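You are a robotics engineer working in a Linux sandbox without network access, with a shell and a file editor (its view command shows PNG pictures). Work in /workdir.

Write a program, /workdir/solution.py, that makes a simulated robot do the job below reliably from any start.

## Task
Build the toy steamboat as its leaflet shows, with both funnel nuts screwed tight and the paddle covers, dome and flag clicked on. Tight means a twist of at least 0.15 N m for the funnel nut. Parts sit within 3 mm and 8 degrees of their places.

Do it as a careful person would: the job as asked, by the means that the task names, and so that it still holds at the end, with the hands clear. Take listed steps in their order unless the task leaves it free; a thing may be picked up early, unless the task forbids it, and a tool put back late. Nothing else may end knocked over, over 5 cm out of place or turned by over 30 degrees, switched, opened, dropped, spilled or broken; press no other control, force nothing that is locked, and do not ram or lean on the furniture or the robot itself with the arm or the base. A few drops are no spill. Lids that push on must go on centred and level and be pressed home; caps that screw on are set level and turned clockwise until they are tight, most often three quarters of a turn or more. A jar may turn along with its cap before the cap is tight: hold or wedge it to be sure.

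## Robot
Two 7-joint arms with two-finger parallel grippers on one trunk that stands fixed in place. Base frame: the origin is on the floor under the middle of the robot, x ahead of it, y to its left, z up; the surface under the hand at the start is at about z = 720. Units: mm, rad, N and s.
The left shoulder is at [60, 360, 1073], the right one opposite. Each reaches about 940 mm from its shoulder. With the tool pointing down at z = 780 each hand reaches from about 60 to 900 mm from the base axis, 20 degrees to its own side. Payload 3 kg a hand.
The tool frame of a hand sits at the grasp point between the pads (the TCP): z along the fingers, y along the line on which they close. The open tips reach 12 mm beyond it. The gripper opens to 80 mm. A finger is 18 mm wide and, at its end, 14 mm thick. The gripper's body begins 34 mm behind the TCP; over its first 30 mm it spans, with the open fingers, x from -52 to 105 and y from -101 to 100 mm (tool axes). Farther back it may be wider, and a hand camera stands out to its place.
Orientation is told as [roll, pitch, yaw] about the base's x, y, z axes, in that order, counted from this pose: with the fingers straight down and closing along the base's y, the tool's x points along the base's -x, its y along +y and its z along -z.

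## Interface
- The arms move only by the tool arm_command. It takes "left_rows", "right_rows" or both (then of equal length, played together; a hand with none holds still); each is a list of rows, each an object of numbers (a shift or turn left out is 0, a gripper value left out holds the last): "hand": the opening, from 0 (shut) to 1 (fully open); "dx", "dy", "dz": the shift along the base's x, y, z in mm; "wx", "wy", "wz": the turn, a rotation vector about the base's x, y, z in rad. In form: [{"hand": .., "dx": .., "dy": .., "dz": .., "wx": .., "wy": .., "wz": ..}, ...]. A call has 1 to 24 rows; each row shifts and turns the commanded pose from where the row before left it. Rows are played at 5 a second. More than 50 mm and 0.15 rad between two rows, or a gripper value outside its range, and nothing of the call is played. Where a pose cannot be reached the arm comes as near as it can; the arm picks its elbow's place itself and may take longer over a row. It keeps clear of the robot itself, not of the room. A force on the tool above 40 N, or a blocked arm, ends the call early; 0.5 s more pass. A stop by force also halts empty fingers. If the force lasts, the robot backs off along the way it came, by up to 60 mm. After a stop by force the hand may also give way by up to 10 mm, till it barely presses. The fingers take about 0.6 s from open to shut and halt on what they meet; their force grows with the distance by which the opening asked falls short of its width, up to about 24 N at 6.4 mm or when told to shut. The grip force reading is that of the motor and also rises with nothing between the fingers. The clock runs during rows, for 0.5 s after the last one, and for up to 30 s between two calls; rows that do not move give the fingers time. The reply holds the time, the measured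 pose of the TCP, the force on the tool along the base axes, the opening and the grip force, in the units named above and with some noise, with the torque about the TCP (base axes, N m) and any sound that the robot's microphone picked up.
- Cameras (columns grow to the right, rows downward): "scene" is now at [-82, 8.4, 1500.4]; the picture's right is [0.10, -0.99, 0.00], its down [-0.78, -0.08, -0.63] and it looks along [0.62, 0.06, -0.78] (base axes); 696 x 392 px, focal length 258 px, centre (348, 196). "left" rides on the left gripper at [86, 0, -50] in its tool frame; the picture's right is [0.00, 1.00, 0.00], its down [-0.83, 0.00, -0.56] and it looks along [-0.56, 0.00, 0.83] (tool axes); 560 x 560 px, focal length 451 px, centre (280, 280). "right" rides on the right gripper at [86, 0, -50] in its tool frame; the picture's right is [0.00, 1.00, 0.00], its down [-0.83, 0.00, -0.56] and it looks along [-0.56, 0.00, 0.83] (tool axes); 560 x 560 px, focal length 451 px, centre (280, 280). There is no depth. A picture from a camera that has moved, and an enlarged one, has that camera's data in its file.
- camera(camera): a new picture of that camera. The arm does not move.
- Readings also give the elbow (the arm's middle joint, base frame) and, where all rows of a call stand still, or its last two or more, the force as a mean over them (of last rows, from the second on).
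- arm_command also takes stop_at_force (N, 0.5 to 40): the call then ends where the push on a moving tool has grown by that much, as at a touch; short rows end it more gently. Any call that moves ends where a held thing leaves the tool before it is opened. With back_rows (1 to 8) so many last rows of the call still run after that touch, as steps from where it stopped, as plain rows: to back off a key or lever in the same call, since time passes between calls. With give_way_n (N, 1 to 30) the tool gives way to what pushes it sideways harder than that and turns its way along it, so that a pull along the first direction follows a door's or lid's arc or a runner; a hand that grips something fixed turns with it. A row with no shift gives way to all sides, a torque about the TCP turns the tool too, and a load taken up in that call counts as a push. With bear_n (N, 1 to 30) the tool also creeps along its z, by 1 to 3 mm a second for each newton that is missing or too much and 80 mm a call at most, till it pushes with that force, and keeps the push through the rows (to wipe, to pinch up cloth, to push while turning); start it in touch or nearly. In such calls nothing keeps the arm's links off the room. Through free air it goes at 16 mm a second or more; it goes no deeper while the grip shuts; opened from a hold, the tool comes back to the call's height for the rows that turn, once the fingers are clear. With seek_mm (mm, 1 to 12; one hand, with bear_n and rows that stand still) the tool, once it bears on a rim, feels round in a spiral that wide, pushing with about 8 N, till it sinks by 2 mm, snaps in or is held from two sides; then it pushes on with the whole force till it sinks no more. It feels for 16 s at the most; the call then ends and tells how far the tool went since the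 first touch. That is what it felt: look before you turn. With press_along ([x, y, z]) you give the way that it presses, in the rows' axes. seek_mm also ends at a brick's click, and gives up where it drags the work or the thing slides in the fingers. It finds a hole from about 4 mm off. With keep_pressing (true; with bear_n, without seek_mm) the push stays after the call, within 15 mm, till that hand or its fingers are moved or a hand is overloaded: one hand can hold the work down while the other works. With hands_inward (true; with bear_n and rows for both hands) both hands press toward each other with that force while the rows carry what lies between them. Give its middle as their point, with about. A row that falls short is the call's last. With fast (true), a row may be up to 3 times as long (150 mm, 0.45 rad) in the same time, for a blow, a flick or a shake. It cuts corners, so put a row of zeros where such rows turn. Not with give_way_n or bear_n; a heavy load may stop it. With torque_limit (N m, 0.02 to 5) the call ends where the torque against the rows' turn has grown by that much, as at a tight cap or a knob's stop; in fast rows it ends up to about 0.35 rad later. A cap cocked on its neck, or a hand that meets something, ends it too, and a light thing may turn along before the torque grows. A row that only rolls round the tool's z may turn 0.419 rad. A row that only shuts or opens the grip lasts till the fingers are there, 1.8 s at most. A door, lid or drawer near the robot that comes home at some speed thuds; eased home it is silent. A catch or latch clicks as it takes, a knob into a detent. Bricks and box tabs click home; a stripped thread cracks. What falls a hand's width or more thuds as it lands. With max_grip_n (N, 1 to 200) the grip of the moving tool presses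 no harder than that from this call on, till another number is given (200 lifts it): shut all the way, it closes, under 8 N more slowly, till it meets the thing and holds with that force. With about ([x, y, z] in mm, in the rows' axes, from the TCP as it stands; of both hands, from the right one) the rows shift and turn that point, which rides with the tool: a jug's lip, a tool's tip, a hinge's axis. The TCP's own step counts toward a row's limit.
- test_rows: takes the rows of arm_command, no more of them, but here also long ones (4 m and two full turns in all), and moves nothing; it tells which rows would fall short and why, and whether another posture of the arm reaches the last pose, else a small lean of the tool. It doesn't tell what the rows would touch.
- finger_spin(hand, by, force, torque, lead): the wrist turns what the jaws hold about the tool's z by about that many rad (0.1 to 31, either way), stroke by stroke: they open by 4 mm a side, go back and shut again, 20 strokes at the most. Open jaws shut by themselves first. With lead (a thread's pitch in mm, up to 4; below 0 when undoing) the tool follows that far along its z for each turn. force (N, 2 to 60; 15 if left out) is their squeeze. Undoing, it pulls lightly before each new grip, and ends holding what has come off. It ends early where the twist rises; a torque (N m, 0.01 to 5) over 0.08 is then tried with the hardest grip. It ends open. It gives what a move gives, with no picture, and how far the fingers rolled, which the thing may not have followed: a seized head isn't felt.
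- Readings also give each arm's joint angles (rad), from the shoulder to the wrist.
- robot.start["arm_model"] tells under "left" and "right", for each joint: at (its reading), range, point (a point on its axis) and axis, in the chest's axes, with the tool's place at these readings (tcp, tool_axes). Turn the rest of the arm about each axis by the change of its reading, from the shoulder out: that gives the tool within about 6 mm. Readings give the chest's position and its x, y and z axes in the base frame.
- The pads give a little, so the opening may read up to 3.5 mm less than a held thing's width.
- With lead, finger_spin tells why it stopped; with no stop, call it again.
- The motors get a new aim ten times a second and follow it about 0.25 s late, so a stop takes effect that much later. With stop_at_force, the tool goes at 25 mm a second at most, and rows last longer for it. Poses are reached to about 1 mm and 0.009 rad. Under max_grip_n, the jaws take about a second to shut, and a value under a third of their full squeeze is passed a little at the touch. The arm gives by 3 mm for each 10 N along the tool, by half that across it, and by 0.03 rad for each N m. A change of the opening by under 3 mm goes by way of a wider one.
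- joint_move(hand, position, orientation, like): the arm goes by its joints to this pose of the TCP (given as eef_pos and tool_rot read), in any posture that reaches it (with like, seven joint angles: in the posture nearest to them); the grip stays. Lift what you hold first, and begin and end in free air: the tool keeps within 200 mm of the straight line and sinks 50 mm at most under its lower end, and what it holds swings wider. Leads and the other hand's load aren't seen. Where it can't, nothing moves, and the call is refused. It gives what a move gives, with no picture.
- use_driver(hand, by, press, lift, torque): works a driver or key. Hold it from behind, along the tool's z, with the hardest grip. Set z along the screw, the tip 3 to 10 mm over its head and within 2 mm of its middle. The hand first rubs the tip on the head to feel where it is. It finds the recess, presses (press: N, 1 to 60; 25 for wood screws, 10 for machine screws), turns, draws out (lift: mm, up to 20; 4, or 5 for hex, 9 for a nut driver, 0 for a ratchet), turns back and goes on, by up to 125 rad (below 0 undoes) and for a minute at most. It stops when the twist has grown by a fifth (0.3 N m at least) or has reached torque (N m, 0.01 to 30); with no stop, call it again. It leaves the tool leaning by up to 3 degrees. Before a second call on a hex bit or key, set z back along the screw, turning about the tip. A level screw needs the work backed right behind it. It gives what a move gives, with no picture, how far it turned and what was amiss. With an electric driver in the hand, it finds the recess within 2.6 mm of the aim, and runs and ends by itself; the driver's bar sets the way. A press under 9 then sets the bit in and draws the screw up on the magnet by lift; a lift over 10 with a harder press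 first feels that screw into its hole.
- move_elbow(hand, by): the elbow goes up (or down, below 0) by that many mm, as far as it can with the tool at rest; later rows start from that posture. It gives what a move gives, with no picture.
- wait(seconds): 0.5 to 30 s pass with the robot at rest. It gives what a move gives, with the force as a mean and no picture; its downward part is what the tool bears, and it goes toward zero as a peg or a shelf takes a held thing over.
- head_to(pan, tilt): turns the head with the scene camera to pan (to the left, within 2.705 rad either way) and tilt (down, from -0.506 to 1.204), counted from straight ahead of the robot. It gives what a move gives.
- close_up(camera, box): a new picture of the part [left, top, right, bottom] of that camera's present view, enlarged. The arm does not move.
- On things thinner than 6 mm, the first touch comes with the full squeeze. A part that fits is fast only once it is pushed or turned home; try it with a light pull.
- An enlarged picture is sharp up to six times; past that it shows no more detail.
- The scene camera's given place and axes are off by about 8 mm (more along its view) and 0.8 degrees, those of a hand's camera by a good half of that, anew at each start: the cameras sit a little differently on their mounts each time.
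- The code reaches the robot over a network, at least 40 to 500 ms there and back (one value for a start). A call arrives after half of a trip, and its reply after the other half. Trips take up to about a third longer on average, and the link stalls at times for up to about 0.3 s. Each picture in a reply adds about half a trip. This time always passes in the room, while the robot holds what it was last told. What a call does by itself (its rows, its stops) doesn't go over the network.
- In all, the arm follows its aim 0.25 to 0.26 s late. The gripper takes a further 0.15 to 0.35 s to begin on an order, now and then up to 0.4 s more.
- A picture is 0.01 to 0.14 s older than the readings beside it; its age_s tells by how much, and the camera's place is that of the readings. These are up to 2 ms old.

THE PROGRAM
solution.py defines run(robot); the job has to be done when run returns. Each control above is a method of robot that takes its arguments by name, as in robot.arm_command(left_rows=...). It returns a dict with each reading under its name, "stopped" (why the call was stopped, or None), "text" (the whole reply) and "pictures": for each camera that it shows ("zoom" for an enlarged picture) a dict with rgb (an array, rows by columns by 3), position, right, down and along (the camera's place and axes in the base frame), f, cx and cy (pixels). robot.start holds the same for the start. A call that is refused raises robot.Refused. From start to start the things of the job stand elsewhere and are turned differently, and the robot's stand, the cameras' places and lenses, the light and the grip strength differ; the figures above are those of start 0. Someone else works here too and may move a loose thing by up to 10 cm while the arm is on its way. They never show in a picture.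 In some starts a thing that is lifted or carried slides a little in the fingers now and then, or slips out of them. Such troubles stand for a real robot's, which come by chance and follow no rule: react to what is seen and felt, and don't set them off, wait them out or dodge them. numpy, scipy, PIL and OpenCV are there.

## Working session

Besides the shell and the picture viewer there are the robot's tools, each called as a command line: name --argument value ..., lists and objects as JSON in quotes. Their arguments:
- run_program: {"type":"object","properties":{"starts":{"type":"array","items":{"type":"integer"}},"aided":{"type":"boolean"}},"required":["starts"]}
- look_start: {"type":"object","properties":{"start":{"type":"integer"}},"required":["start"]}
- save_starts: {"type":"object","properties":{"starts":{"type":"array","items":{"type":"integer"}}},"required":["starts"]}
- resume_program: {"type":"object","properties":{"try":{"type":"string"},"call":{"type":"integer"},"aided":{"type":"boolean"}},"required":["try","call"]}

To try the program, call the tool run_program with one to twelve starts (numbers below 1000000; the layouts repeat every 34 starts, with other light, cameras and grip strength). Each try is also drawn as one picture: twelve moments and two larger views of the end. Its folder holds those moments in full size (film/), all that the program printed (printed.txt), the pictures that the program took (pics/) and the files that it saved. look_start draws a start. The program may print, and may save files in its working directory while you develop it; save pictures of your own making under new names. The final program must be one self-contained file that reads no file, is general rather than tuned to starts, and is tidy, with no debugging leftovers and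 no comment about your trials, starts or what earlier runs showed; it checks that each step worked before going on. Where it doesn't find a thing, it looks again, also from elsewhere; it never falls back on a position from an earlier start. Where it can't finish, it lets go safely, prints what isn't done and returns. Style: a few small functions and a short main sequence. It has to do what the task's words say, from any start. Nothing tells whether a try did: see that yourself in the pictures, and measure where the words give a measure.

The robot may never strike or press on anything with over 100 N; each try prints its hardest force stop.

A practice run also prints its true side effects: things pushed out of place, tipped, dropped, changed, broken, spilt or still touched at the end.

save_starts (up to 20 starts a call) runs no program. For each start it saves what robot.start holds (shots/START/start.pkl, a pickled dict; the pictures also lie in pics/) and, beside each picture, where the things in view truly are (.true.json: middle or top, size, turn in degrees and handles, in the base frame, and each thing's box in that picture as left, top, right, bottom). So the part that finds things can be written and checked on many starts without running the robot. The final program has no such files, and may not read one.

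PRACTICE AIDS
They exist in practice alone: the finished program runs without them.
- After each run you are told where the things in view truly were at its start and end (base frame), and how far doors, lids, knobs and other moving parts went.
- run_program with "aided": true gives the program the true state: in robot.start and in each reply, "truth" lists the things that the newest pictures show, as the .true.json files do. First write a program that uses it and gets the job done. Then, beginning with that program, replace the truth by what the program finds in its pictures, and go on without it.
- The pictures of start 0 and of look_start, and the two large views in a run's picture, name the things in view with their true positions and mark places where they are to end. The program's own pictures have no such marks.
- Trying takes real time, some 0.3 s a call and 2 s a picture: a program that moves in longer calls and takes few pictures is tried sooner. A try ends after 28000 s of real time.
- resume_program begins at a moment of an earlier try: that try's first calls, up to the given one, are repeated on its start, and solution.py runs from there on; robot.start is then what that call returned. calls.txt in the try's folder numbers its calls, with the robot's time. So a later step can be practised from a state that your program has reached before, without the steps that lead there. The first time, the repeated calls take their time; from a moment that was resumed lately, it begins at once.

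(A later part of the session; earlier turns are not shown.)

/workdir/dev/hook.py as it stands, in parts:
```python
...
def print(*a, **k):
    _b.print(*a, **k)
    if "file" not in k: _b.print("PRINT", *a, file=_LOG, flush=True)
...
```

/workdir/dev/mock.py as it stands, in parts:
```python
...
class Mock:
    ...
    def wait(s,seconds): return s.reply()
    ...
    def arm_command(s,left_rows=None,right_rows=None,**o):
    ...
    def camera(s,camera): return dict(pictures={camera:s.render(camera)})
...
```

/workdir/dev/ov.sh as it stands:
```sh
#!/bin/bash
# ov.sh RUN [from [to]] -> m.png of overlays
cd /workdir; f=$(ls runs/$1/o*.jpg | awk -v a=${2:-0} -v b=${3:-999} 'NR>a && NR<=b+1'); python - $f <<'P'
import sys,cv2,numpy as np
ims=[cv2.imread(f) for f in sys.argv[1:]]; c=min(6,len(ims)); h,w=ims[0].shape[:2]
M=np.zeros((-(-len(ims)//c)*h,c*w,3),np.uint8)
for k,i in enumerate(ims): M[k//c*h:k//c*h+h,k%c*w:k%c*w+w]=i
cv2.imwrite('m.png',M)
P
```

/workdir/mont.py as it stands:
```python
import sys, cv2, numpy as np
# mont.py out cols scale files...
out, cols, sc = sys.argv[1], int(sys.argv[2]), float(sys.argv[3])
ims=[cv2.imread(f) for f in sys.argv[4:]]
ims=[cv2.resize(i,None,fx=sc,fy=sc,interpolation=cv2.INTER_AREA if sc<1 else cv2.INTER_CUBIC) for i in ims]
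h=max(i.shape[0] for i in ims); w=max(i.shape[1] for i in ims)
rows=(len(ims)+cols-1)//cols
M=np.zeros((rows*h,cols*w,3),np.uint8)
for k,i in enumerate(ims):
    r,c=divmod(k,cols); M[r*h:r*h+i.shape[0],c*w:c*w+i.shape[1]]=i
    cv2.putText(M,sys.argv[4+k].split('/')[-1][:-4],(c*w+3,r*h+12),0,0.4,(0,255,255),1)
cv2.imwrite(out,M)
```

View /workdir/m.png

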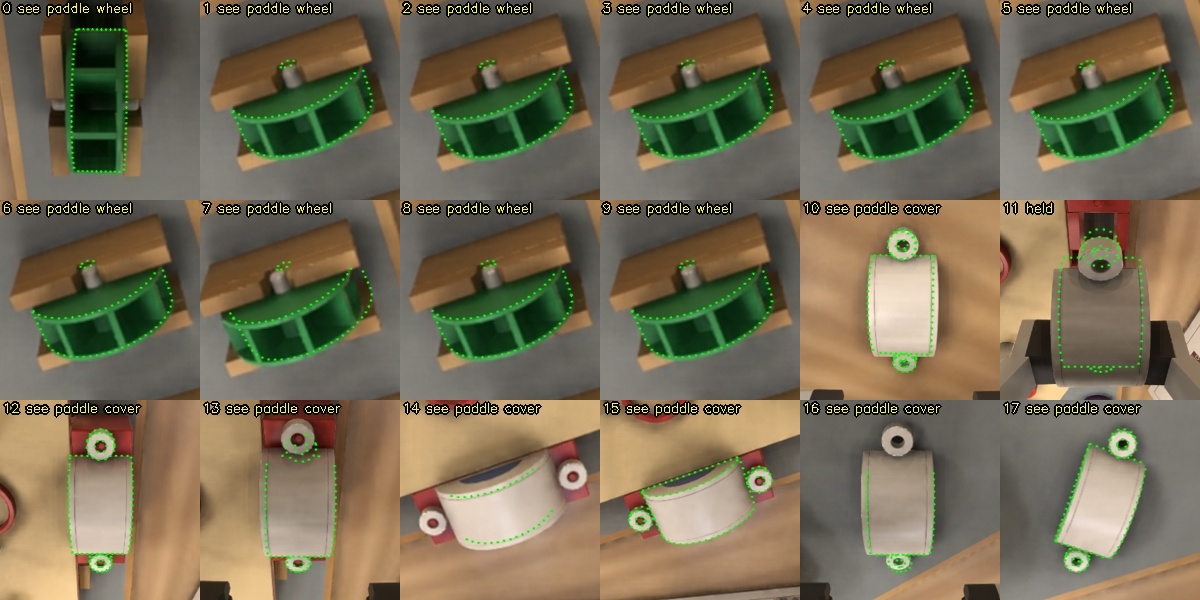

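```bash
cd /workdir; for s in 4 7; do echo "#### $s"; sed -n '/== seat/,$p' runs/014_start$s/log.txt | grep -v "stop_at_force': [56]}  *$" | awk '/test_rows/{k=substr($0,index($0,"test_rows"),110); if(k==last){next}; last=k} {print}' | grep -v "^   #[0-9]* [0-9]*s [lr] [0-9]* \[" | cut -c1-170 | uniq | head -64; done
```

```text
#### 4
== seat 11 wheelhouse after call 30 cpu 25
 refit wheelhouse [-102.6 -78.4 -35.0 | 0.7 -0.4 -4.8] moved 60.6 score 0.74 sup 0.55 img 0
 refit wheelhouse [-102.4 -78.8 -34.8 | 0.5 -0.5 -11.6] moved 0.4 score 0.70 sup 0.56 img 1
   #48 83s l 5 part [-101.6 -79.4 -14.6 | 0.3 -0.7 29.9] F[-1.3  0.1 -0.9] o36.5 {'stop_at_force': 15}  
   #49 86s l 10 part [83.1 -1.6 36.4 | -0.1 0.2 29.9] F[-0.6  0.7  0.3] o36.5   
 in hand wheelhouse slip [0.0 -0.0 -0.5 | -0.3 0.6 0.0] sup 0.59 hull off [-0.8 -0.2 -0.1] 0.69 img 2
   #54 93s l 11 part [82.8 0.1 0.1 | -0.0 0.1 30.1] F[ 0.  -0.6  0.4] o36.5 {'stop_at_force': 5} stopped in row 11 (left hand): the force on the tool changed by as much a
   #55 94s l 3 part [82.8 0.1 0.1 | -0.0 0.1 30.1] F[ 1.  -0.8  0.1] o45.7   
 INSPECT wheelhouse off [0.4 0.5 0.4 | 0.3 -0.6 -3.3] sup 0.53 True img 3
== seat 12 duck after call 57 cpu 29
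   #58 test_rows right hand would fall short row 2 (row 2: the arm would meet the other arm; short by 42.0 mm and 0.017 rad; no clear posture reaches the last pose from h
PRINT no hand gets over the duck
   #69 test_rows right hand would fall short row 2 (row 2: the arm would meet the other arm; short by 35.0 mm and 0.017 rad; no clear posture reaches the last pose from h
PRINT no hand gets over the duck
   #80 test_rows right hand would fall short row 2 (row 2: the arm would meet the other arm; short by 34.0 mm and 0.0 rad; no clear posture reaches the last pose from her
PRINT no hand gets over the duck
   #91 test_rows right hand would fall short row 2 (row 2: the arm would meet the other arm; short by 32.0 mm and 0.0 rad; no clear posture reaches the last pose from her
PRINT no hand gets over the duck
   #102 test_rows right hand would fall short row 2 (row 2: the arm would meet the other arm; short by 31.0 mm and 0.0 rad; no clear posture reaches the last pose from he
PRINT no hand gets over the duck
== seat 13 mast after call 112 cpu 36
   #116 test_rows right hand would fall short row 5 (row 5: the arm would meet the other arm; short by 11.0 mm and 0.0 rad; no clear posture reaches the last pose from he
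PRINT no hand gets over the mast
 refit mast [284.5 52.8 -36.6 | -0.9 0.0 4.8] moved 2.8 score 0.55 sup 0.57 img 4
   #165 148s r 5 part [284.6 52.5 -17.1 | -0.9 1.3 104.9] F[ 0.1 -0.   0.7] o11.3 {'stop_at_force': 15}  
   #166 150s r 6 part [173.4 -0.1 28.6 | -0.0 0.2 105.1] F[0.2 0.5 0.5] o11.3   
 in hand mast slip [1.0 -0.4 -0.3 | 0.0 -1.3 0.0] sup 0.61 hull off [0.  0.3 0. ] 0.61 img 5
   #169 156s r 8 part [172.5 0.2 -1.3 | -0.0 0.0 105.1] F[-0.1 -0.6 -0. ] o11.3 {'stop_at_force': 5} stopped in row 8 (right hand): the force on the tool changed by as mu
   #170 158s r 3 part [172.5 0.2 -1.3 | -0.0 0.0 105.1] F[-0.4 -0.4 -0.2] o20.1   
 INSPECT mast off [-1.3 0.3 -1.5 | 0.0 1.3 0.7] sup 0.60 True img 6
== seat 14 dome after call 172 cpu 54
 refit dome [271.5 -146.8 -36.6 | -2.1 -2.2 -4.7] moved 2.8 score 0.90 sup 0.64 img 7
PRINT there is no way to grasp the dome
 refit dome [272.4 -149.4 -30.2 | 0.5 0.3 -8.5] moved 7.2 score 0.89 sup 0.65 img 8
 refit dome [271.4 -146.8 -36.4 | -2.9 -0.8 -11.2] moved 7.1 score 0.90 sup 0.67 img 9
PRINT there is no way to grasp the dome
 refit dome [271.8 -147.6 -32.7 | 3.8 1.4 -9.9] moved 4.3 score 0.95 sup 0.68 img 10
 refit dome [271.0 -145.5 -37.7 | -0.7 -1.0 -19.1] moved 5.9 score 0.91 sup 0.64 img 11
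PRINT there is no way to grasp the dome
 refit dome [271.8 -147.9 -32.3 | 3.2 1.5 -20.9] moved 6.2 score 0.91 sup 0.65 img 12
 refit dome [271.0 -145.6 -37.9 | -0.7 -1.2 -23.8] moved 6.4 score 0.84 sup 0.63 img 13
PRINT there is no way to grasp the dome
 refit dome [272.0 -147.8 -33.1 | 3.4 0.7 -19.2] moved 5.8 score 0.94 sup 0.66 img 14
 refit dome [271.3 -145.6 -37.6 | -0.5 -1.2 -21.5] moved 5.4 score 0.90 sup 0.64 img 15
PRINT there is no way to grasp the dome
== seat 15 flag after call 220 cpu 152
 refit flag [242.3 40.5 -37.8 | 0.3 0.1 -74.6] moved 3.7 score 0.86 sup 0.61 img 16
   #231 295s r 5 part [242.0 39.4 -17.8 | 0.3 0.1 -74.6] F[-0.   0.3 -0.2] o14.9 {'stop_at_force': 15}  
   #232 298s r 15 part [172.7 0.3 93.7 | -0.1 -0.1 -0.1] F[0.2 0.3 0.2] o14.9   
 in hand flag slip [-1.0 -0.7 2.2 | 0.1 -1.0 -0.2] sup 0.62 hull off [-0.1 -1.5 -0.7] 0.66 img 17
   #235 304s r 8 part [172.1 0.3 65.9 | -0.3 -0.0 0.2] F[-0.2 -1.2 -0. ] o14.9 {'stop_at_force': 5} stopped in row 8 (right hand): the force on the tool changed by as muc
   #236 306s r 8 part [171.7 2.1 65.2 | -0.2 -0.1 0.2] F[ 0.  -3.3 23.8] o14.9 {'stop_at_force': 25}  
   #237 309s r 3 part [171.8 2.1 65.9 | -0.3 -0.1 0.2] F[ 0.7 -0.5  0.2] o24.1   
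PRINT the right arm did not arrive (None)
 refit flag [171.8 -0.3 63.5 | 1.0 -2.6 -1.8] moved 3.2 score 0.70 sup 0.57 img 18
   #250 328s r 4 part [172.0 -0.8 83.0 | 1.0 -2.6 -1.7] F[-0.2  0.  -0.5] o15.4 {'stop_at_force': 15}  
   #251 329s r 4 part [172.9 0.5 93.9 | 0.2 -0.1 -0.3] F[ 0.2 -0.4  0.1] o15.4   
 in hand flag slip [-1.8 -0.4 2.5 | -0.1 -3.0 -0.1] sup 0.62 hull off [-0.1 -0.8 -0.5] 0.66 img 19
   #255 336s r 7 part [172.1 1.6 65.2 | 0.3 0.0 -0.0] F[ 0.3 -3.8 22.4] o15.4 {'stop_at_force': 25}  
   #256 339s r 3 part [172.3 1.3 65.9 | 0.0 0.1 -0.0] F[-0.6  0.3 -0.6] o23.4   
PRINT the right arm did not arrive (None)
 refit flag [172.0 0.3 63.9 | 0.2 -2.5 0.2] moved 2.4 score 0.69 sup 0.54 img 20
   #269 357s r 5 part [172.4 0.0 83.6 | 0.2 -2.5 0.4] F[0.6 0.6 0.7] o15.3 {'stop_at_force': 15}  
   #270 359s r 4 part [173.3 1.0 94.1 | 0.2 0.0 -0.1] F[ 0.5 -0.4 -0.3] o15.3   
#### 7
== seat 11 wheelhouse after call 30 cpu 32
 refit wheelhouse [-337.0 -181.9 -45.0 | 0.7 -0.3 -3.6] moved 1.3 score 0.52 sup 0.59 img 0
   #41 97s l 5 part [-338.5 -181.9 -25.5 | 0.4 -0.7 60.0] F[-1.  -0.4  0.6] o37.0 {'stop_at_force': 15}  
   #42 102s l 16 part [82.4 -2.0 37.3 | -0.0 0.2 45.3] F[0.2 0.9 0.5] o37.0   
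 in hand wheelhouse slip [0.5 0.2 0.5 | -0.0 0.8 -0.0] sup 0.55 hull off [-0.4  0.4  0. ] 0.59 img 1
   #49 112s l 11 part [83.6 0.8 0.3 | -0.1 0.0 44.7] F[-0.1 -0.7 -0.1] o37.0 {'stop_at_force': 5} stopped in row 11 (left hand): the force on the tool changed by as much 
   #50 114s l 3 part [83.5 -0.2 -0.1 | -0.1 0.0 44.7] F[-0.4  0.2 -0.9] o46.0   
 INSPECT wheelhouse off [-0.4 -0.4 0.5 | 0.3 -0.5 -2.6] sup 0.52 True img 2
== seat 12 duck after call 52 cpu 36
   #56 test_rows right hand would fall short row 5 (row 5: the arm would meet the other arm; short by 43.0 mm and 0.332 rad; no clear posture reaches the last pose from h
PRINT no hand gets over the duck
   #97 test_rows right hand would fall short row 5 (row 5: the arm would meet the other arm; short by 50.0 mm and 0.384 rad; no clear posture reaches the last pose from h
PRINT no hand gets over the duck
   #179 test_rows right hand would fall short row 5 (row 5: the arm would meet the other arm; short by 45.0 mm and 0.349 rad; no clear posture reaches the last pose from 
PRINT no hand gets over the duck
== seat 13 mast after call 257 cpu 44
 refit mast [284.0 55.1 -37.5 | 0.5 -0.0 1.2] moved 4.5 score 0.59 sup 0.59 img 3
   #269 204s r 5 part [284.2 56.1 -17.8 | 0.7 -0.9 104.8] F[-0.4 -0.4  0.1] o11.1 {'stop_at_force': 15}  
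   #270 206s r 6 part [170.2 0.6 28.2 | -0.1 -0.1 105.4] F[-0.2 -0.4 -0.1] o11.1   
 in hand mast slip [-0.3 0.1 0.6 | 0.0 1.7 0.0] sup 0.62 hull off [-0.3 -0.2 -0. ] 0.64 img 4
   #277 216s r 8 part [173.0 1.2 -1.0 | -0.1 0.3 104.9] F[ 0.9 -0.   0.2] o11.1 {'stop_at_force': 5} stopped in row 8 (right hand): the force on the tool changed by as mu
   #278 217s r 3 part [173.0 1.2 -1.0 | -0.1 0.3 104.9] F[ 0.1 -0.3 -0.6] o19.2   
 INSPECT mast off [1.0 0.3 -1.4 | 0.1 0.8 -2.5] sup 0.63 True img 5
== seat 14 dome after call 280 cpu 49
 refit dome [130.9 -241.0 -32.9 | 4.3 -1.0 3.6] moved 5.9 score 0.87 sup 0.63 img 6
 refit dome [134.3 -243.2 -32.5 | 1.5 -4.8 7.8] moved 3.3 score 0.80 sup 0.64 img 7
   #298 248s r 5 part [134.9 -243.3 -12.5 | 6.9 1.3 -158.3] F[-0.7  0.3  0.1] o41.8 {'stop_at_force': 15}  
   #299 251s r 9 part [82.5 -0.6 63.4 | -0.1 0.3 -164.8] F[ 0.2 -0.  -0.3] o41.8   
 in hand dome slip [1.9 0.3 -2.5 | 0.5 -2.3 -0.0] sup 0.50 hull off [-0.1 -0.8 -0.1] 0.64 img 8
   #306 260s r 5 part [82.6 0.8 47.9 | -0.1 -0.3 -165.1] F[ 0.4  1.8 -0.5] o41.3 {'stop_at_force': 5} stopped in row 4 (right hand): the force on the tool changed by as m
   #307 263s r 3 part [83.4 -0.0 42.8 | -0.4 0.1 -165.1] F[0.  0.5 0. ] o41.1 {'bear_n': 8, 'seek_mm': 3, 'press_along': [0, 0, -1]} stopped in row 3 (right hand): it san
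      TEXT right joints allow a turn about the tool's z of: [3.84, -3.142] / the right tool went since the first touch: [-1.5, -1.7, -3.5] / heard: snap / stopped in row 
   #308 266s r 9 part [83.3 0.2 42.4 | -0.6 -0.1 -165.0] F[ 0.1 -0.8  0.7] o40.9 {'stop_at_force': 25} stopped in row 9 (right hand): the force on the tool changed by as 
   #309 267s r 3 part [83.3 0.3 42.3 | -0.6 -0.1 -164.9] F[-0.   0.1 -0.2] o50.4   
 INSPECT dome off [-4.9 1.1 -3.3 | 14.2 -6.4 -0.7] sup 0.11 True img 9
== seat 15 flag after call 311 cpu 60
 refit flag [323.6 -1.8 -37.5 | -1.5 -1.7 -11.8] moved 10.9 score 0.86 sup 0.62 img 10
 refit flag [324.1 -2.4 -37.4 | -0.2 -1.6 -11.8] moved 1.0 score 0.87 sup 0.59 img 11
   #329 290s r 5 part [324.3 -1.6 -17.9 | -0.3 -1.2 -11.7] F[-0.   0.5 -1. ] o15.7 {'stop_at_force': 15}  
   #330 293s r 7 part [173.3 1.3 93.8 | -0.1 0.1 -0.2] F[ 0.3 -0.2 -0.5] o15.7   
 in hand flag slip [-1.1 -0.1 1.2 | -0.1 -1.4 -0.0] sup 0.58 hull off [-0.2 -1.4 -0.5] 0.63 img 12
   #334 299s r 8 part [172.2 -0.4 66.3 | 0.1 -0.1 0.2] F[ 0.7 -0.8  1.2] o15.7 {'stop_at_force': 5} stopped in row 8 (right hand): the force on the tool changed by as muc
   #335 302s r 9 part [171.0 0.8 65.3 | 0.4 -0.1 0.2] F[ 1.1 -2.6 24. ] o15.7 {'stop_at_force': 25}  
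   #336 304s r 3 part [170.9 0.8 64.9 | 0.4 -0.1 0.2] F[ 0.6 -0.7 -0.2] o23.4   
PRINT the right arm did not arrive (None)
 refit flag [171.2 -0.7 64.4 | 0.5 -2.7 -0.3] moved 2.0 score 0.73 sup 0.62 img 13
   #349 323s r 5 part [171.2 0.1 84.3 | 0.7 -2.7 -0.5] F[ 0.2  0.1 -0.1] o15.7 {'stop_at_force': 15}  
   #350 324s r 4 part [173.6 1.0 94.1 | 0.2 -0.1 0.1] F[ 0.1  0.1 -0.1] o15.7   
 in hand flag slip [-2.1 0.2 1.9 | 0.3 -3.1 -0.0] sup 0.58 hull off [-0.2 -0.5 -0.4] 0.66 img 14
   #355 332s r 8 part [172.4 -0.2 66.4 | 0.3 0.1 -0.0] F[-0.1 -0.2 -0. ] o15.7 {'stop_at_force': 5} stopped in row 8 (right hand): the force on the tool changed by as muc
   #356 334s r 8 part [171.1 1.7 65.6 | 0.5 0.1 0.1] F[ 1.4 -2.8 22.5] o15.8 {'stop_at_force': 25}  
   #357 337s r 3 part [171.2 1.3 66.1 | 0.3 0.1 0.2] F[-0.6 -0.5 -0.5] o23.6   
PRINT the right arm did not arrive (None)
 refit flag [171.9 0.8 63.9 | 1.0 -2.7 -0.2] moved 2.5 score 0.73 sup 0.61 img 15
   #370 357s r 4 part [172.9 0.5 83.6 | 1.3 -3.2 0.1] F[-0.5  0.5 -1.1] o15.3 {'stop_at_force': 15}  
   #371 359s r 4 part [174.0 0.2 94.0 | 0.2 -0.2 0.0] F[-0.3  0.6  1. ] o15.3   
 in hand flag slip [-1.1 0.0 1.7 | 0.6 -1.1 -0.1] sup 0.58 hull off [-0.2  0.2 -0.4] 0.67 img 16
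   #375 366s r 8 part [172.8 0.1 65.9 | 0.1 -0.4 -0.1] F[0.5 0.3 0.8] o15.3 {'stop_at_force': 5} stopped in row 8 (right hand): the force on the tool changed by as much a
   #376 368s r 9 part [170.8 1.6 64.7 | 0.2 0.2 -0.1] F[ 1.5 -3.3 22.4] o15.3 {'stop_at_force': 25}  
   #377 371s r 3 part [170.4 1.2 65.4 | -0.0 0.1 -0.1] F[-0.4  0.9 -0.2] o23.8   
PRINT the right arm did not arrive (None)
 refit flag [170.8 0.7 64.4 | 0.3 -2.7 -0.7] moved 1.4 score 0.68 sup 0.61 img 17
   #390 392s r 4 part [170.9 1.4 85.5 | 0.3 -2.7 -0.6] F[-0.2  0.1  0.2] o15.8 {'stop_at_force': 15}  
   #391 393s r 4 part [172.0 0.5 94.2 | 0.2 -0.1 0.0] F[-0.2  0.4  1.1] o15.8   
```

```bash
cd /workdir; grep -h -o "heard[^,}]*" runs/014_start*/log.txt | sort | uniq -c; sed -n '/== seat 15/,$p' runs/014_start4/log.txt | sed -n 1,22p | cut -c1-420; grep -n "snap" runs/014_start7/log.txt | cut -c1-700; grep -h "stopped in row" runs/014_start4/log.txt | head -1 | cut -c1-900
```

```text
      3 heard': 'snap'
      1 heard: snap / stopped in row 3 (right hand): it sank and bears again
== seat 15 flag after call 220 cpu 152
   #226 286s r 8 [243.6 40.1 31.1 | -0.2 0.1 84.9] F[-0.4  0.8  0.2] o32.1   
 refit flag [242.3 40.5 -37.8 | 0.3 0.1 -74.6] moved 3.7 score 0.86 sup 0.61 img 16
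   #228 289s r 6 [242.4 39.5 8.1 | 0.1 -0.3 85.4] F[-0.3 -0.4  0.1] o32.1 {'stop_at_force': 6}  
   #229 292s r 8 [242.5 40.4 -21.6 | 0.1 -0.3 85.4] F[ 0.4 -0.6 -0.7] o32.1 {'stop_at_force': 6}  
   #230 293s r 3 [242.5 40.3 -21.6 | 0.1 -0.3 85.4] F[ 0.  -0.4 -0.1] o14.9   
   #231 295s r 5 part [242.0 39.4 -17.8 | 0.3 0.1 -74.6] F[-0.   0.3 -0.2] o14.9 {'stop_at_force': 15}  
   #232 298s r 15 part [172.7 0.3 93.7 | -0.1 -0.1 -0.1] F[0.2 0.3 0.2] o14.9   
 in hand flag slip [-1.0 -0.7 2.2 | 0.1 -1.0 -0.2] sup 0.62 hull off [-0.1 -1.5 -0.7] 0.66 img 17
   #234 301s r 4 part [172.7 0.1 80.7 | 0.1 0.3 0.1] F[-0.  -0.2 -0.2] o14.9 {'stop_at_force': 5}  
   #235 304s r 8 part [172.1 0.3 65.9 | -0.3 -0.0 0.2] F[-0.2 -1.2 -0. ] o14.9 {'stop_at_force': 5} stopped in row 8 (right hand): the force on the tool changed by as much as was asked; the  {'heard': 'snap', 'stopped in row 8 (right hand)': "the force on the tool changed by as much as was asked; the commanded pose now lies on the row's line, as far along as the tool got"}
   #236 306s r 8 part [171.7 2.1 65.2 | -0.2 -0.1 0.2] F[ 0.  -3.3 23.8] o14.9 {'stop_at_force': 25}  
   #237 309s r 3 part [171.8 2.1 65.9 | -0.3 -0.1 0.2] F[ 0.7 -0.5  0.2] o24.1   
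   #238 310s r 3 [170.5 0.4 112.9 | -1.7 0.6 160.4] F[ 1.   0.8 -0.5] o24.1   
PRINT the right arm did not arrive (None)
   #239 311s r 2 [169.6 0.6 153.3 | -1.7 0.6 160.3] F[ 0.4  0.2 -1.1] o24.1   
   #245 314s r 6 [172.0 2.1 130.7 | 0.0 0.1 179.9] F[-1.   0.4 -0.2] o32.1   
 refit flag [171.8 -0.3 63.5 | 1.0 -2.6 -1.8] moved 3.2 score 0.70 sup 0.57 img 18
   #247 323s r 6 [170.3 -1.9 109.9 | -3.6 -1.5 178.3] F[-0.1  0.2  1.1] o32.1 {'stop_at_force': 6}  
   #248 325s r 8 [170.8 -0.3 79.2 | -4.4 -1.5 178.3] F[ 0.8 -0.6 -0.8] o32.1 {'stop_at_force': 6}  
   #249 326s r 3 [170.9 -0.3 79.2 | -4.4 -1.5 178.3] F[ 0.3 -1.   1.2] o15.4   
   #250 328s r 4 part [172.0 -0.8 83.0 | 1.0 -2.6 -1.7] F[-0.2  0.  -0.5] o15.4 {'stop_at_force': 15}  
130:   #307 263s r 3 part [83.4 -0.0 42.8 | -0.4 0.1 -165.1] F[0.  0.5 0. ] o41.1 {'bear_n': 8, 'seek_mm': 3, 'press_along': [0, 0, -1]} stopped in row 3 (right hand): it sank and bears again, or is held from two sides; the com {'the right tool went since the first touch': [-1.5, -1.7, -3.5], 'heard': 'snap', 'stopped in row 3 (right hand)': 'it sank and bears again, or is held from two sides; the commanded pose is now the measured one'}
131:      TEXT right joints allow a turn about the tool's z of: [3.84, -3.142] / the right tool went since the first touch: [-1.5, -1.7, -3.5] / heard: snap / stopped in row 3 (right hand): it sank and bears again, or is held from two sides; the commanded pose is now the measured one
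149:   #334 299s r 8 part [172.2 -0.4 66.3 | 0.1 -0.1 0.2] F[ 0.7 -0.8  1.2] o15.7 {'stop_at_force': 5} stopped in row 8 (right hand): the force on the tool changed by as much as was asked; the  {'heard': 'snap', 'stopped in row 8 (right hand)': "the force on the tool changed by as much as was asked; the commanded pose now lies on the row's line, as far along as the tool got"}
   #54 93s l 11 part [82.8 0.1 0.1 | -0.0 0.1 30.1] F[ 0.  -0.6  0.4] o36.5 {'stop_at_force': 5} stopped in row 11 (left hand): the force on the tool changed by as much as was asked; the  {'stopped in row 11 (left hand)': "the force on the tool changed by as much as was asked; the commanded pose now lies on the row's line, as far along as the tool got"}
```

```bash
cd /workdir; python mont.py m.png 4 0.6 runs/014_start2/pics/168_left.png runs/014_start2/pics/140_left.png runs/014_start3/pics/275_left.png runs/014_start3/pics/361_left.png; ls runs/014_start7/pics | grep png | tr '\n' ' '; ls runs/014_start7 | head -50 | tr '\n' ' '
```

```text
000_left.png 000_right.png 000_scene.png 005_scene.png 006_zoom.png 007_zoom.png 008_scene.png 009_zoom.png 010_zoom.png 011_zoom.png 012_zoom.png 013_zoom.png 014_zoom.png 017_right.png 019_right.png 022_right.png 024_right.png 028_left.png 031_left.png 033_left.png 036_left.png 044_left.png 052_left.png 063_left.png 285_right.png 292_right.png 302_right.png 310_right.png 318_right.png 325_right.png 337_right.png 344_right.png 352_right.png 358_right.png 373_right.png 380_right.png 396_right.png 403_right.png 418_right.png 425_right.png 441_right.png 448_right.png 463_right.png 467_right.png 470_right.png 474_right.png 478_right.png 577_right.png 581_right.png 588_right.png 591_right.png 599_right.png 602_right.png 609_right.png 613_right.png 620_right.png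 calls.txt film film.png log.txt o000.jpg o001.jpg o002.jpg o003.jpg o004.jpg o005.jpg o006.jpg o007.jpg o008.jpg o009.jpg o010.jpg o011.jpg o012.jpg o013.jpg o014.jpg o015.jpg o016.jpg o017.jpg o018.jpg o019.jpg o020.jpg o021.jpg o022.jpg o023.jpg o024.jpg o025.jpg o026.jpg o027.jpg o028.jpg o029.jpg o030.jpg o031.jpg o032.jpg o033.jpg o034.jpg pics printed.txt solution.py state11.pkl state12.pkl state13.pkl state14.pkl state15.pkl state16.pkl state17.pkl state18.pkl 
```

View /workdir/m.png

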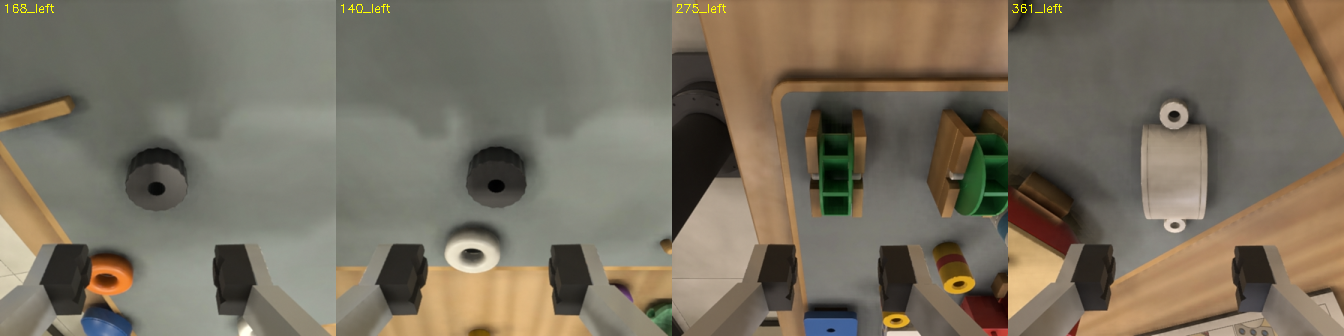

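```bash
cd /workdir
dev/ov.sh 014_start7 0 17
```

```text
(no output)
```

View /workdir/m.png

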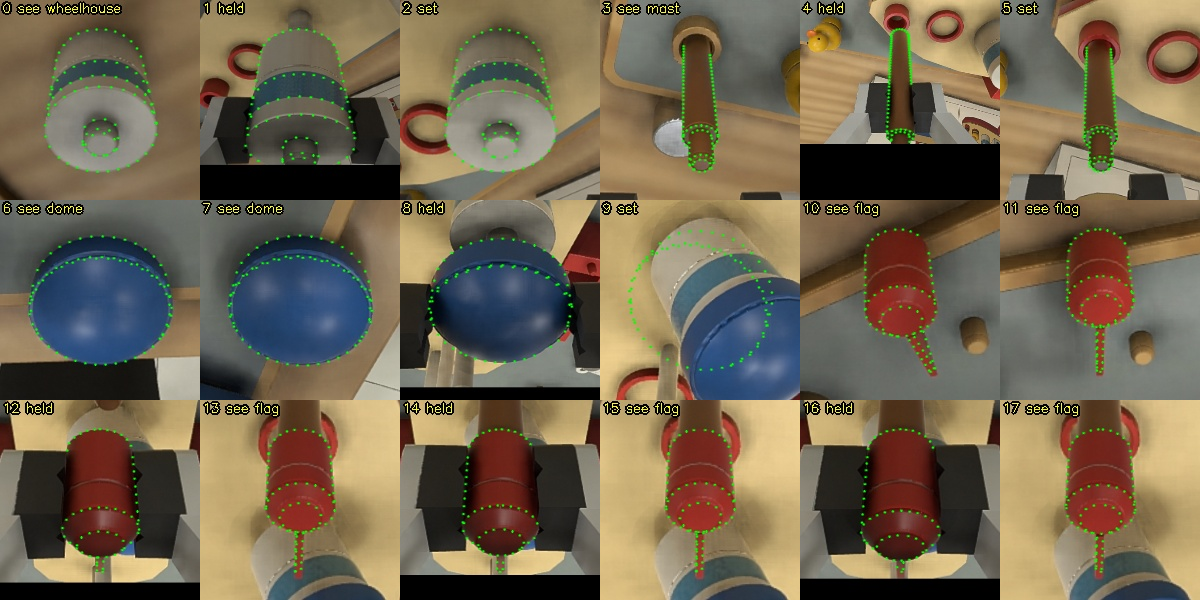

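```bash
cd /workdir; sed -n '/== seat 14/,/== seat 15/p' runs/014_start7/log.txt | cut -c1-190 | tail -22; python mont.py m.png 3 0.8 runs/014_start7/pics/325_right.png runs/014_start7/pics/337_right.png runs/014_start7/pics/358_right.png
```

```text
 refit dome [130.9 -241.0 -32.9 | 4.3 -1.0 3.6] moved 5.9 score 0.87 sup 0.63 img 6
   #293 238s r 13 [130.1 -246.9 30.9 | 1.8 5.4 -160.9] F[-0.2  0.1  0.3] o58.5   
 refit dome [134.3 -243.2 -32.5 | 1.5 -4.8 7.8] moved 3.3 score 0.80 sup 0.64 img 7
   #295 242s r 5 [130.9 -245.2 12.0 | 6.8 1.2 -158.4] F[ 0.8 -0.1  0.5] o58.5 {'stop_at_force': 6}  
   #296 245s r 8 [132.9 -243.6 -18.5 | 6.9 1.2 -158.4] F[0.1 0.7 0.1] o58.5 {'stop_at_force': 6}  
   #297 246s r 3 [132.9 -243.6 -18.4 | 6.9 1.2 -158.4] F[ 0.4 -0.   0.3] o41.8   
   #298 248s r 5 part [134.9 -243.3 -12.5 | 6.9 1.3 -158.3] F[-0.7  0.3  0.1] o41.8 {'stop_at_force': 15}  
   #299 251s r 9 part [82.5 -0.6 63.4 | -0.1 0.3 -164.8] F[ 0.2 -0.  -0.3] o41.8   
 in hand dome slip [1.9 0.3 -2.5 | 0.5 -2.3 -0.0] sup 0.50 hull off [-0.1 -0.8 -0.1] 0.64 img 8
   #301 254s r 3 part [83.2 -0.9 51.6 | -0.0 0.3 -164.8] F[-0.4  0.2  0.8] o41.8 {'stop_at_force': 5}  
   #302 255s r 1 part [83.4 -0.4 50.9 | -0.0 0.2 -164.9] F[ 0.8  0.4 -0.7] o41.8 {'stop_at_force': 5}  
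   #303 256s r 1 part [83.2 -0.6 51.4 | -0.0 0.2 -164.9] F[0.3 0.8 0. ] o41.8 {'stop_at_force': 5}  
   #304 257s r 1 part [83.2 -0.6 51.4 | -0.0 0.2 -164.9] F[ 0.5  0.3 -0.1] o41.8 {'stop_at_force': 5}  
   #305 258s r 1 part [83.2 0.7 51.2 | -0.0 0.2 -164.9] F[ 0.1  0.1 -0.8] o41.8 {'stop_at_force': 5}  
   #306 260s r 5 part [82.6 0.8 47.9 | -0.1 -0.3 -165.1] F[ 0.4  1.8 -0.5] o41.3 {'stop_at_force': 5} stopped in row 4 (right hand): the force on the tool changed by as much as was asked; th
   #307 263s r 3 part [83.4 -0.0 42.8 | -0.4 0.1 -165.1] F[0.  0.5 0. ] o41.1 {'bear_n': 8, 'seek_mm': 3, 'press_along': [0, 0, -1]} stopped in row 3 (right hand): it sank and bears again, o
      TEXT right joints allow a turn about the tool's z of: [3.84, -3.142] / the right tool went since the first touch: [-1.5, -1.7, -3.5] / heard: snap / stopped in row 3 (right hand): it s
   #308 266s r 9 part [83.3 0.2 42.4 | -0.6 -0.1 -165.0] F[ 0.1 -0.8  0.7] o40.9 {'stop_at_force': 25} stopped in row 9 (right hand): the force on the tool changed by as much as was asked; t
   #309 267s r 3 part [83.3 0.3 42.3 | -0.6 -0.1 -164.9] F[-0.   0.1 -0.2] o50.4   
   #310 268s r 2 [84.1 0.5 103.4 | 2.6 1.0 -165.0] F[-0.2  0.4  0.8] o50.4   
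 INSPECT dome off [-4.9 1.1 -3.3 | 14.2 -6.4 -0.7] sup 0.11 True img 9
== seat 15 flag after call 311 cpu 60
```

View /workdir/m.png

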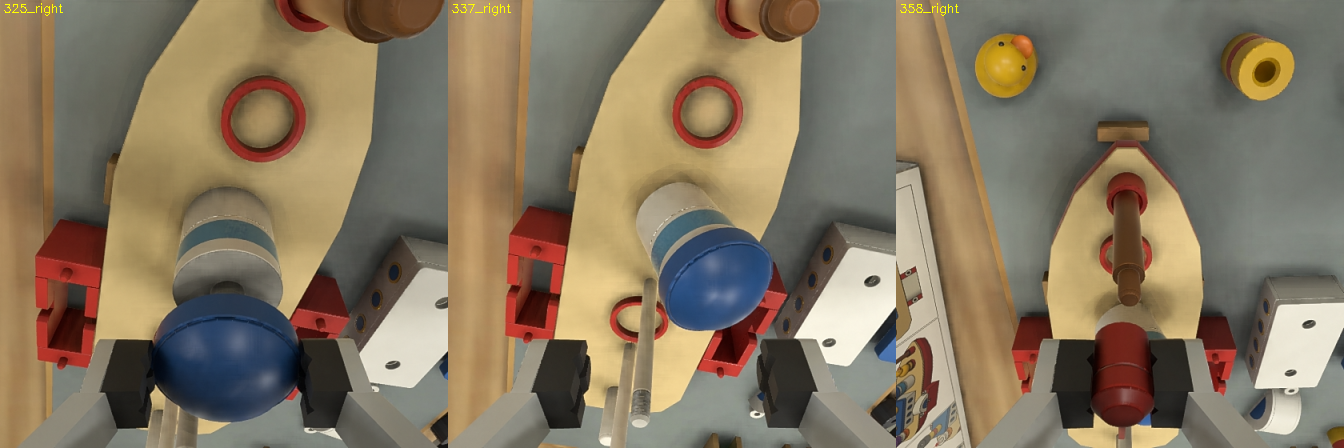

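```bash
cd /workdir; cat > solution.py <<'E'
import cv2, numpy as np
def run(robot):
    ims=[]
    def shot(r=None):
        p=robot.camera(camera="right")["pictures"]["right"]; ims.append(cv2.resize(p["rgb"][:,:,::-1],(400,400)))
        if r: print(r["right_eef_pos"], r["right_force"], r["right_opening"], r.get("heard"))
    shot()
    shot(robot.arm_command(right_rows=[{"hand":50/80},{},{}]))
    shot(robot.arm_command(right_rows=[{"dz":4},{}]))
    shot(robot.arm_command(right_rows=[{"dz":4},{}]))
    shot(robot.arm_command(right_rows=[{"dz":8},{}]))
    shot(robot.arm_command(right_rows=[{"dz":29},{}]))
    cv2.imwrite("seq.jpg", np.vstack([np.hstack(ims[:3]),np.hstack(ims[3:])]))
E
```

```text
(no output)
```

resume_program --try "014_start7" --call 308

```text
start 7: the program ran to its end; ended at 269 s after 11 calls; force stops 0; side effects: none; picture: runs/015_start7/film.png
truly, at the start (base frame, mm): ballast weight middle [635.0, -184.0, 731.0], turned -132.0 degrees; steamboat cabin middle [395.0, 65.0, 743.0], turned -88.0 degrees; cabin roof middle [311.0, 60.0, 741.0], turned -90.0 degrees; steamboat funnel middle [466.0, -134.0, 746.0], turned -71.0 degrees; paddle wheel middle [400.0, 306.0, 759.0], turned -90.0 degrees; steamboat funnel middle [292.0, 245.0, 746.0], turned -176.0 degrees; paddle wheel middle [320.0, 306.0, 759.0], turned -90.0 degrees; steamboat wheelhouse middle [346.0, 432.0, 744.0], turned -5.0 degrees; steamboat mast middle [580.0, -190.0, 768.0], turned -90.0 degrees; orange lifebuoy middle [402.0, -179.0, 734.0], turned 123.0 degrees; white lifebuoy middle [315.0, -205.0, 734.0], turned -137.0 degrees; purple lifebuoy middle [433.0, -279.0, 725.0], turned 82.0 degrees; duck captain middle [582.0, -135.0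, 750.0], turned -140.0 degrees; funnel nut middle [267.0, 195.0, 732.0], turned 78.0 degrees; paddle cover middle [379.0, 190.0, 741.0], turned 73.0 degrees; funnel nut middle [391.0, -120.0, 736.0], turned -43.0 degrees
truly, at the end (base frame, mm): ballast weight middle [635.0, -184.0, 731.0], turned -132.0 degrees; steamboat cabin middle [395.0, 65.0, 743.0], turned -88.0 degrees; cabin roof middle [311.0, 60.0, 741.0], turned -90.0 degrees; steamboat funnel middle [466.0, -134.0, 746.0], turned -71.0 degrees; paddle wheel middle [400.0, 306.0, 759.0], turned -90.0 degrees; steamboat funnel middle [292.0, 245.0, 746.0], turned -176.0 degrees; paddle wheel middle [320.0, 306.0, 759.0], turned -90.0 degrees; steamboat wheelhouse middle [528.0, 13.0, 789.0], turned -21.0 degrees; steamboat mast middle [528.0, -78.0, 804.0], turned -90.0 degrees; orange lifebuoy middle [402.0, -179.0, 734.0], turned 123.0 degrees; white lifebuoy middle [315.0, -205.0, 734.0], turned -137.0 degrees; purple lifebuoy middle [433.0, -279.0, 725.0], turned 82.0 degrees; duck captain middle [582.0, -135.0, 750.0], turned -140.0 degrees; funnel nut middle [267.0, 195.0, 732.0], turned 78.0 degrees; paddle cover middle [379.0, 190.0, 741.0], turned 73.0 degrees; funnel nut middle [391.0, -120.0, 736.0], turned -43.0 degrees
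[529.0, 11.2, 822.9] [-0.2, -0.3, 0.2] 49.5 None
[528.5, 10.7, 826.5] [0.3, 0.2, -0.2] 49.5 None
[528.7, 10.7, 830.2] [-0.3, -0.5, -0.6] 49.5 None
[529.7, 10.6, 838.7] [0.3, -0.8, -0.7] 49.5 None
[529.8, 9.3, 867.9] [-0.3, 1.0, 0.7] 49.5 None
```

```bash
cd /workdir; cat > solution.py <<'E'
import cv2, numpy as np
def run(robot):
    ims=[]
    def shot(r=None):
        p=robot.camera(camera="right")["pictures"]["right"]; ims.append(cv2.resize(p["rgb"][:,:,::-1],(400,400)))
        if r: print(r["right_eef_pos"], r["right_force"], r["right_opening"], r.get("heard"))
    shot()
    shot(robot.arm_command(right_rows=[{"dz":22},{"dz":23},{}]))
    shot(robot.wait(seconds=1))
    cv2.imwrite("seq.jpg", np.hstack(ims))
E
grep -E "^(307|308|309|310|311) " runs/014_start7/calls.txt
```

```text
307 262.8 s arm_command
308 265.5 s arm_command
309 267.2 s arm_command
310 268.4 s arm_command
311 268.7 s camera
```

View /workdir/runs/015_start7/seq.jpg

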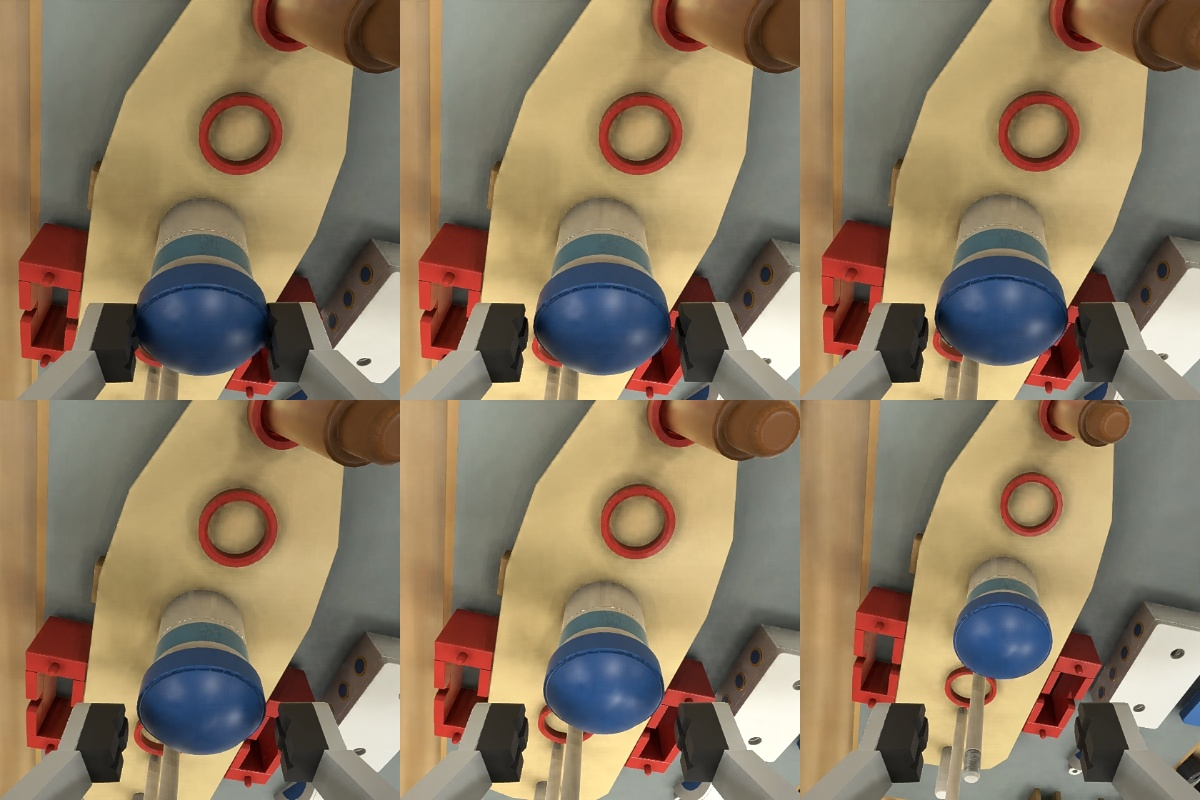

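```bash
cd /workdir; cat > solution.py <<'E'
import cv2, numpy as np
def run(robot):
    ims=[]
    def shot(r=None):
        p=robot.camera(camera="right")["pictures"]["right"]; ims.append(cv2.resize(p["rgb"][:,:,::-1],(400,400)))
        if r: print(r["right_eef_pos"], r["right_tool_rot"], r["right_force"], r["right_opening"], r.get("heard"))
    shot(robot.arm_command(right_rows=[{"hand":50.4/80},{},{}]))
    shot(robot.arm_command(right_rows=[{"dz":45},{}]))
    shot(robot.wait(seconds=1))
    cv2.imwrite("seq.jpg", np.hstack(ims))
E
```

```text
(no output)
```

resume_program --try "014_start7" --call 308

```text
start 7: the program ran to its end; ended at 267 s after 6 calls; force stops 0; side effects: none; picture: runs/016_start7/film.png
truly, at the start (base frame, mm): ballast weight middle [635.0, -184.0, 731.0], turned -132.0 degrees; steamboat cabin middle [395.0, 65.0, 743.0], turned -88.0 degrees; cabin roof middle [311.0, 60.0, 741.0], turned -90.0 degrees; steamboat funnel middle [466.0, -134.0, 746.0], turned -71.0 degrees; paddle wheel middle [400.0, 306.0, 759.0], turned -90.0 degrees; steamboat funnel middle [292.0, 245.0, 746.0], turned -176.0 degrees; paddle wheel middle [320.0, 306.0, 759.0], turned -90.0 degrees; steamboat wheelhouse middle [346.0, 432.0, 744.0], turned -5.0 degrees; steamboat mast middle [580.0, -190.0, 768.0], turned -90.0 degrees; orange lifebuoy middle [402.0, -179.0, 734.0], turned 123.0 degrees; white lifebuoy middle [315.0, -205.0, 734.0], turned -137.0 degrees; purple lifebuoy middle [433.0, -279.0, 725.0], turned 82.0 degrees; duck captain middle [582.0, -135.0, 750.0], turned -140.0 degrees; funnel nut middle [267.0, 195.0, 732.0], turned 78.0 degrees; paddle cover middle [379.0, 190.0, 741.0], turned 73.0 degrees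; funnel nut middle [391.0, -120.0, 736.0], turned -43.0 degrees
truly, at the end (base frame, mm): ballast weight middle [635.0, -184.0, 731.0], turned -132.0 degrees; steamboat cabin middle [395.0, 65.0, 743.0], turned -88.0 degrees; cabin roof middle [311.0, 60.0, 741.0], turned -90.0 degrees; steamboat funnel middle [466.0, -134.0, 746.0], turned -71.0 degrees; paddle wheel middle [400.0, 306.0, 759.0], turned -90.0 degrees; steamboat funnel middle [292.0, 245.0, 746.0], turned -176.0 degrees; paddle wheel middle [320.0, 306.0, 759.0], turned -90.0 degrees; steamboat wheelhouse middle [528.0, 13.0, 789.0], turned -21.0 degrees; steamboat mast middle [528.0, -78.0, 804.0], turned -90.0 degrees; orange lifebuoy middle [402.0, -179.0, 734.0], turned 123.0 degrees; white lifebuoy middle [315.0, -205.0, 734.0], turned -137.0 degrees; purple lifebuoy middle [433.0, -279.0, 725.0], turned 82.0 degrees; duck captain middle [582.0, -135.0, 750.0], turned -140.0 degrees; funnel nut middle [267.0, 195.0, 732.0], turned 78.0 degrees; paddle cover middle [379.0, 190.0, 741.0], turned 73.0 degrees; funnel nut middle [391.0, -120.0, 736.0], turned -43.0 degrees
[529.0, 11.2, 822.9] [-0.007, 0.037, 1.841] [-0.2, 0.1, 0.0] 50.5 None
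[529.1, 9.9, 867.4] [-0.007, 0.037, 1.841] [0.3, 0.3, -0.2] 50.5 None
[529.1, 10.1, 867.2] [-0.007, 0.037, 1.841] [-0.3, -0.5, -0.6] 50.5 None
```

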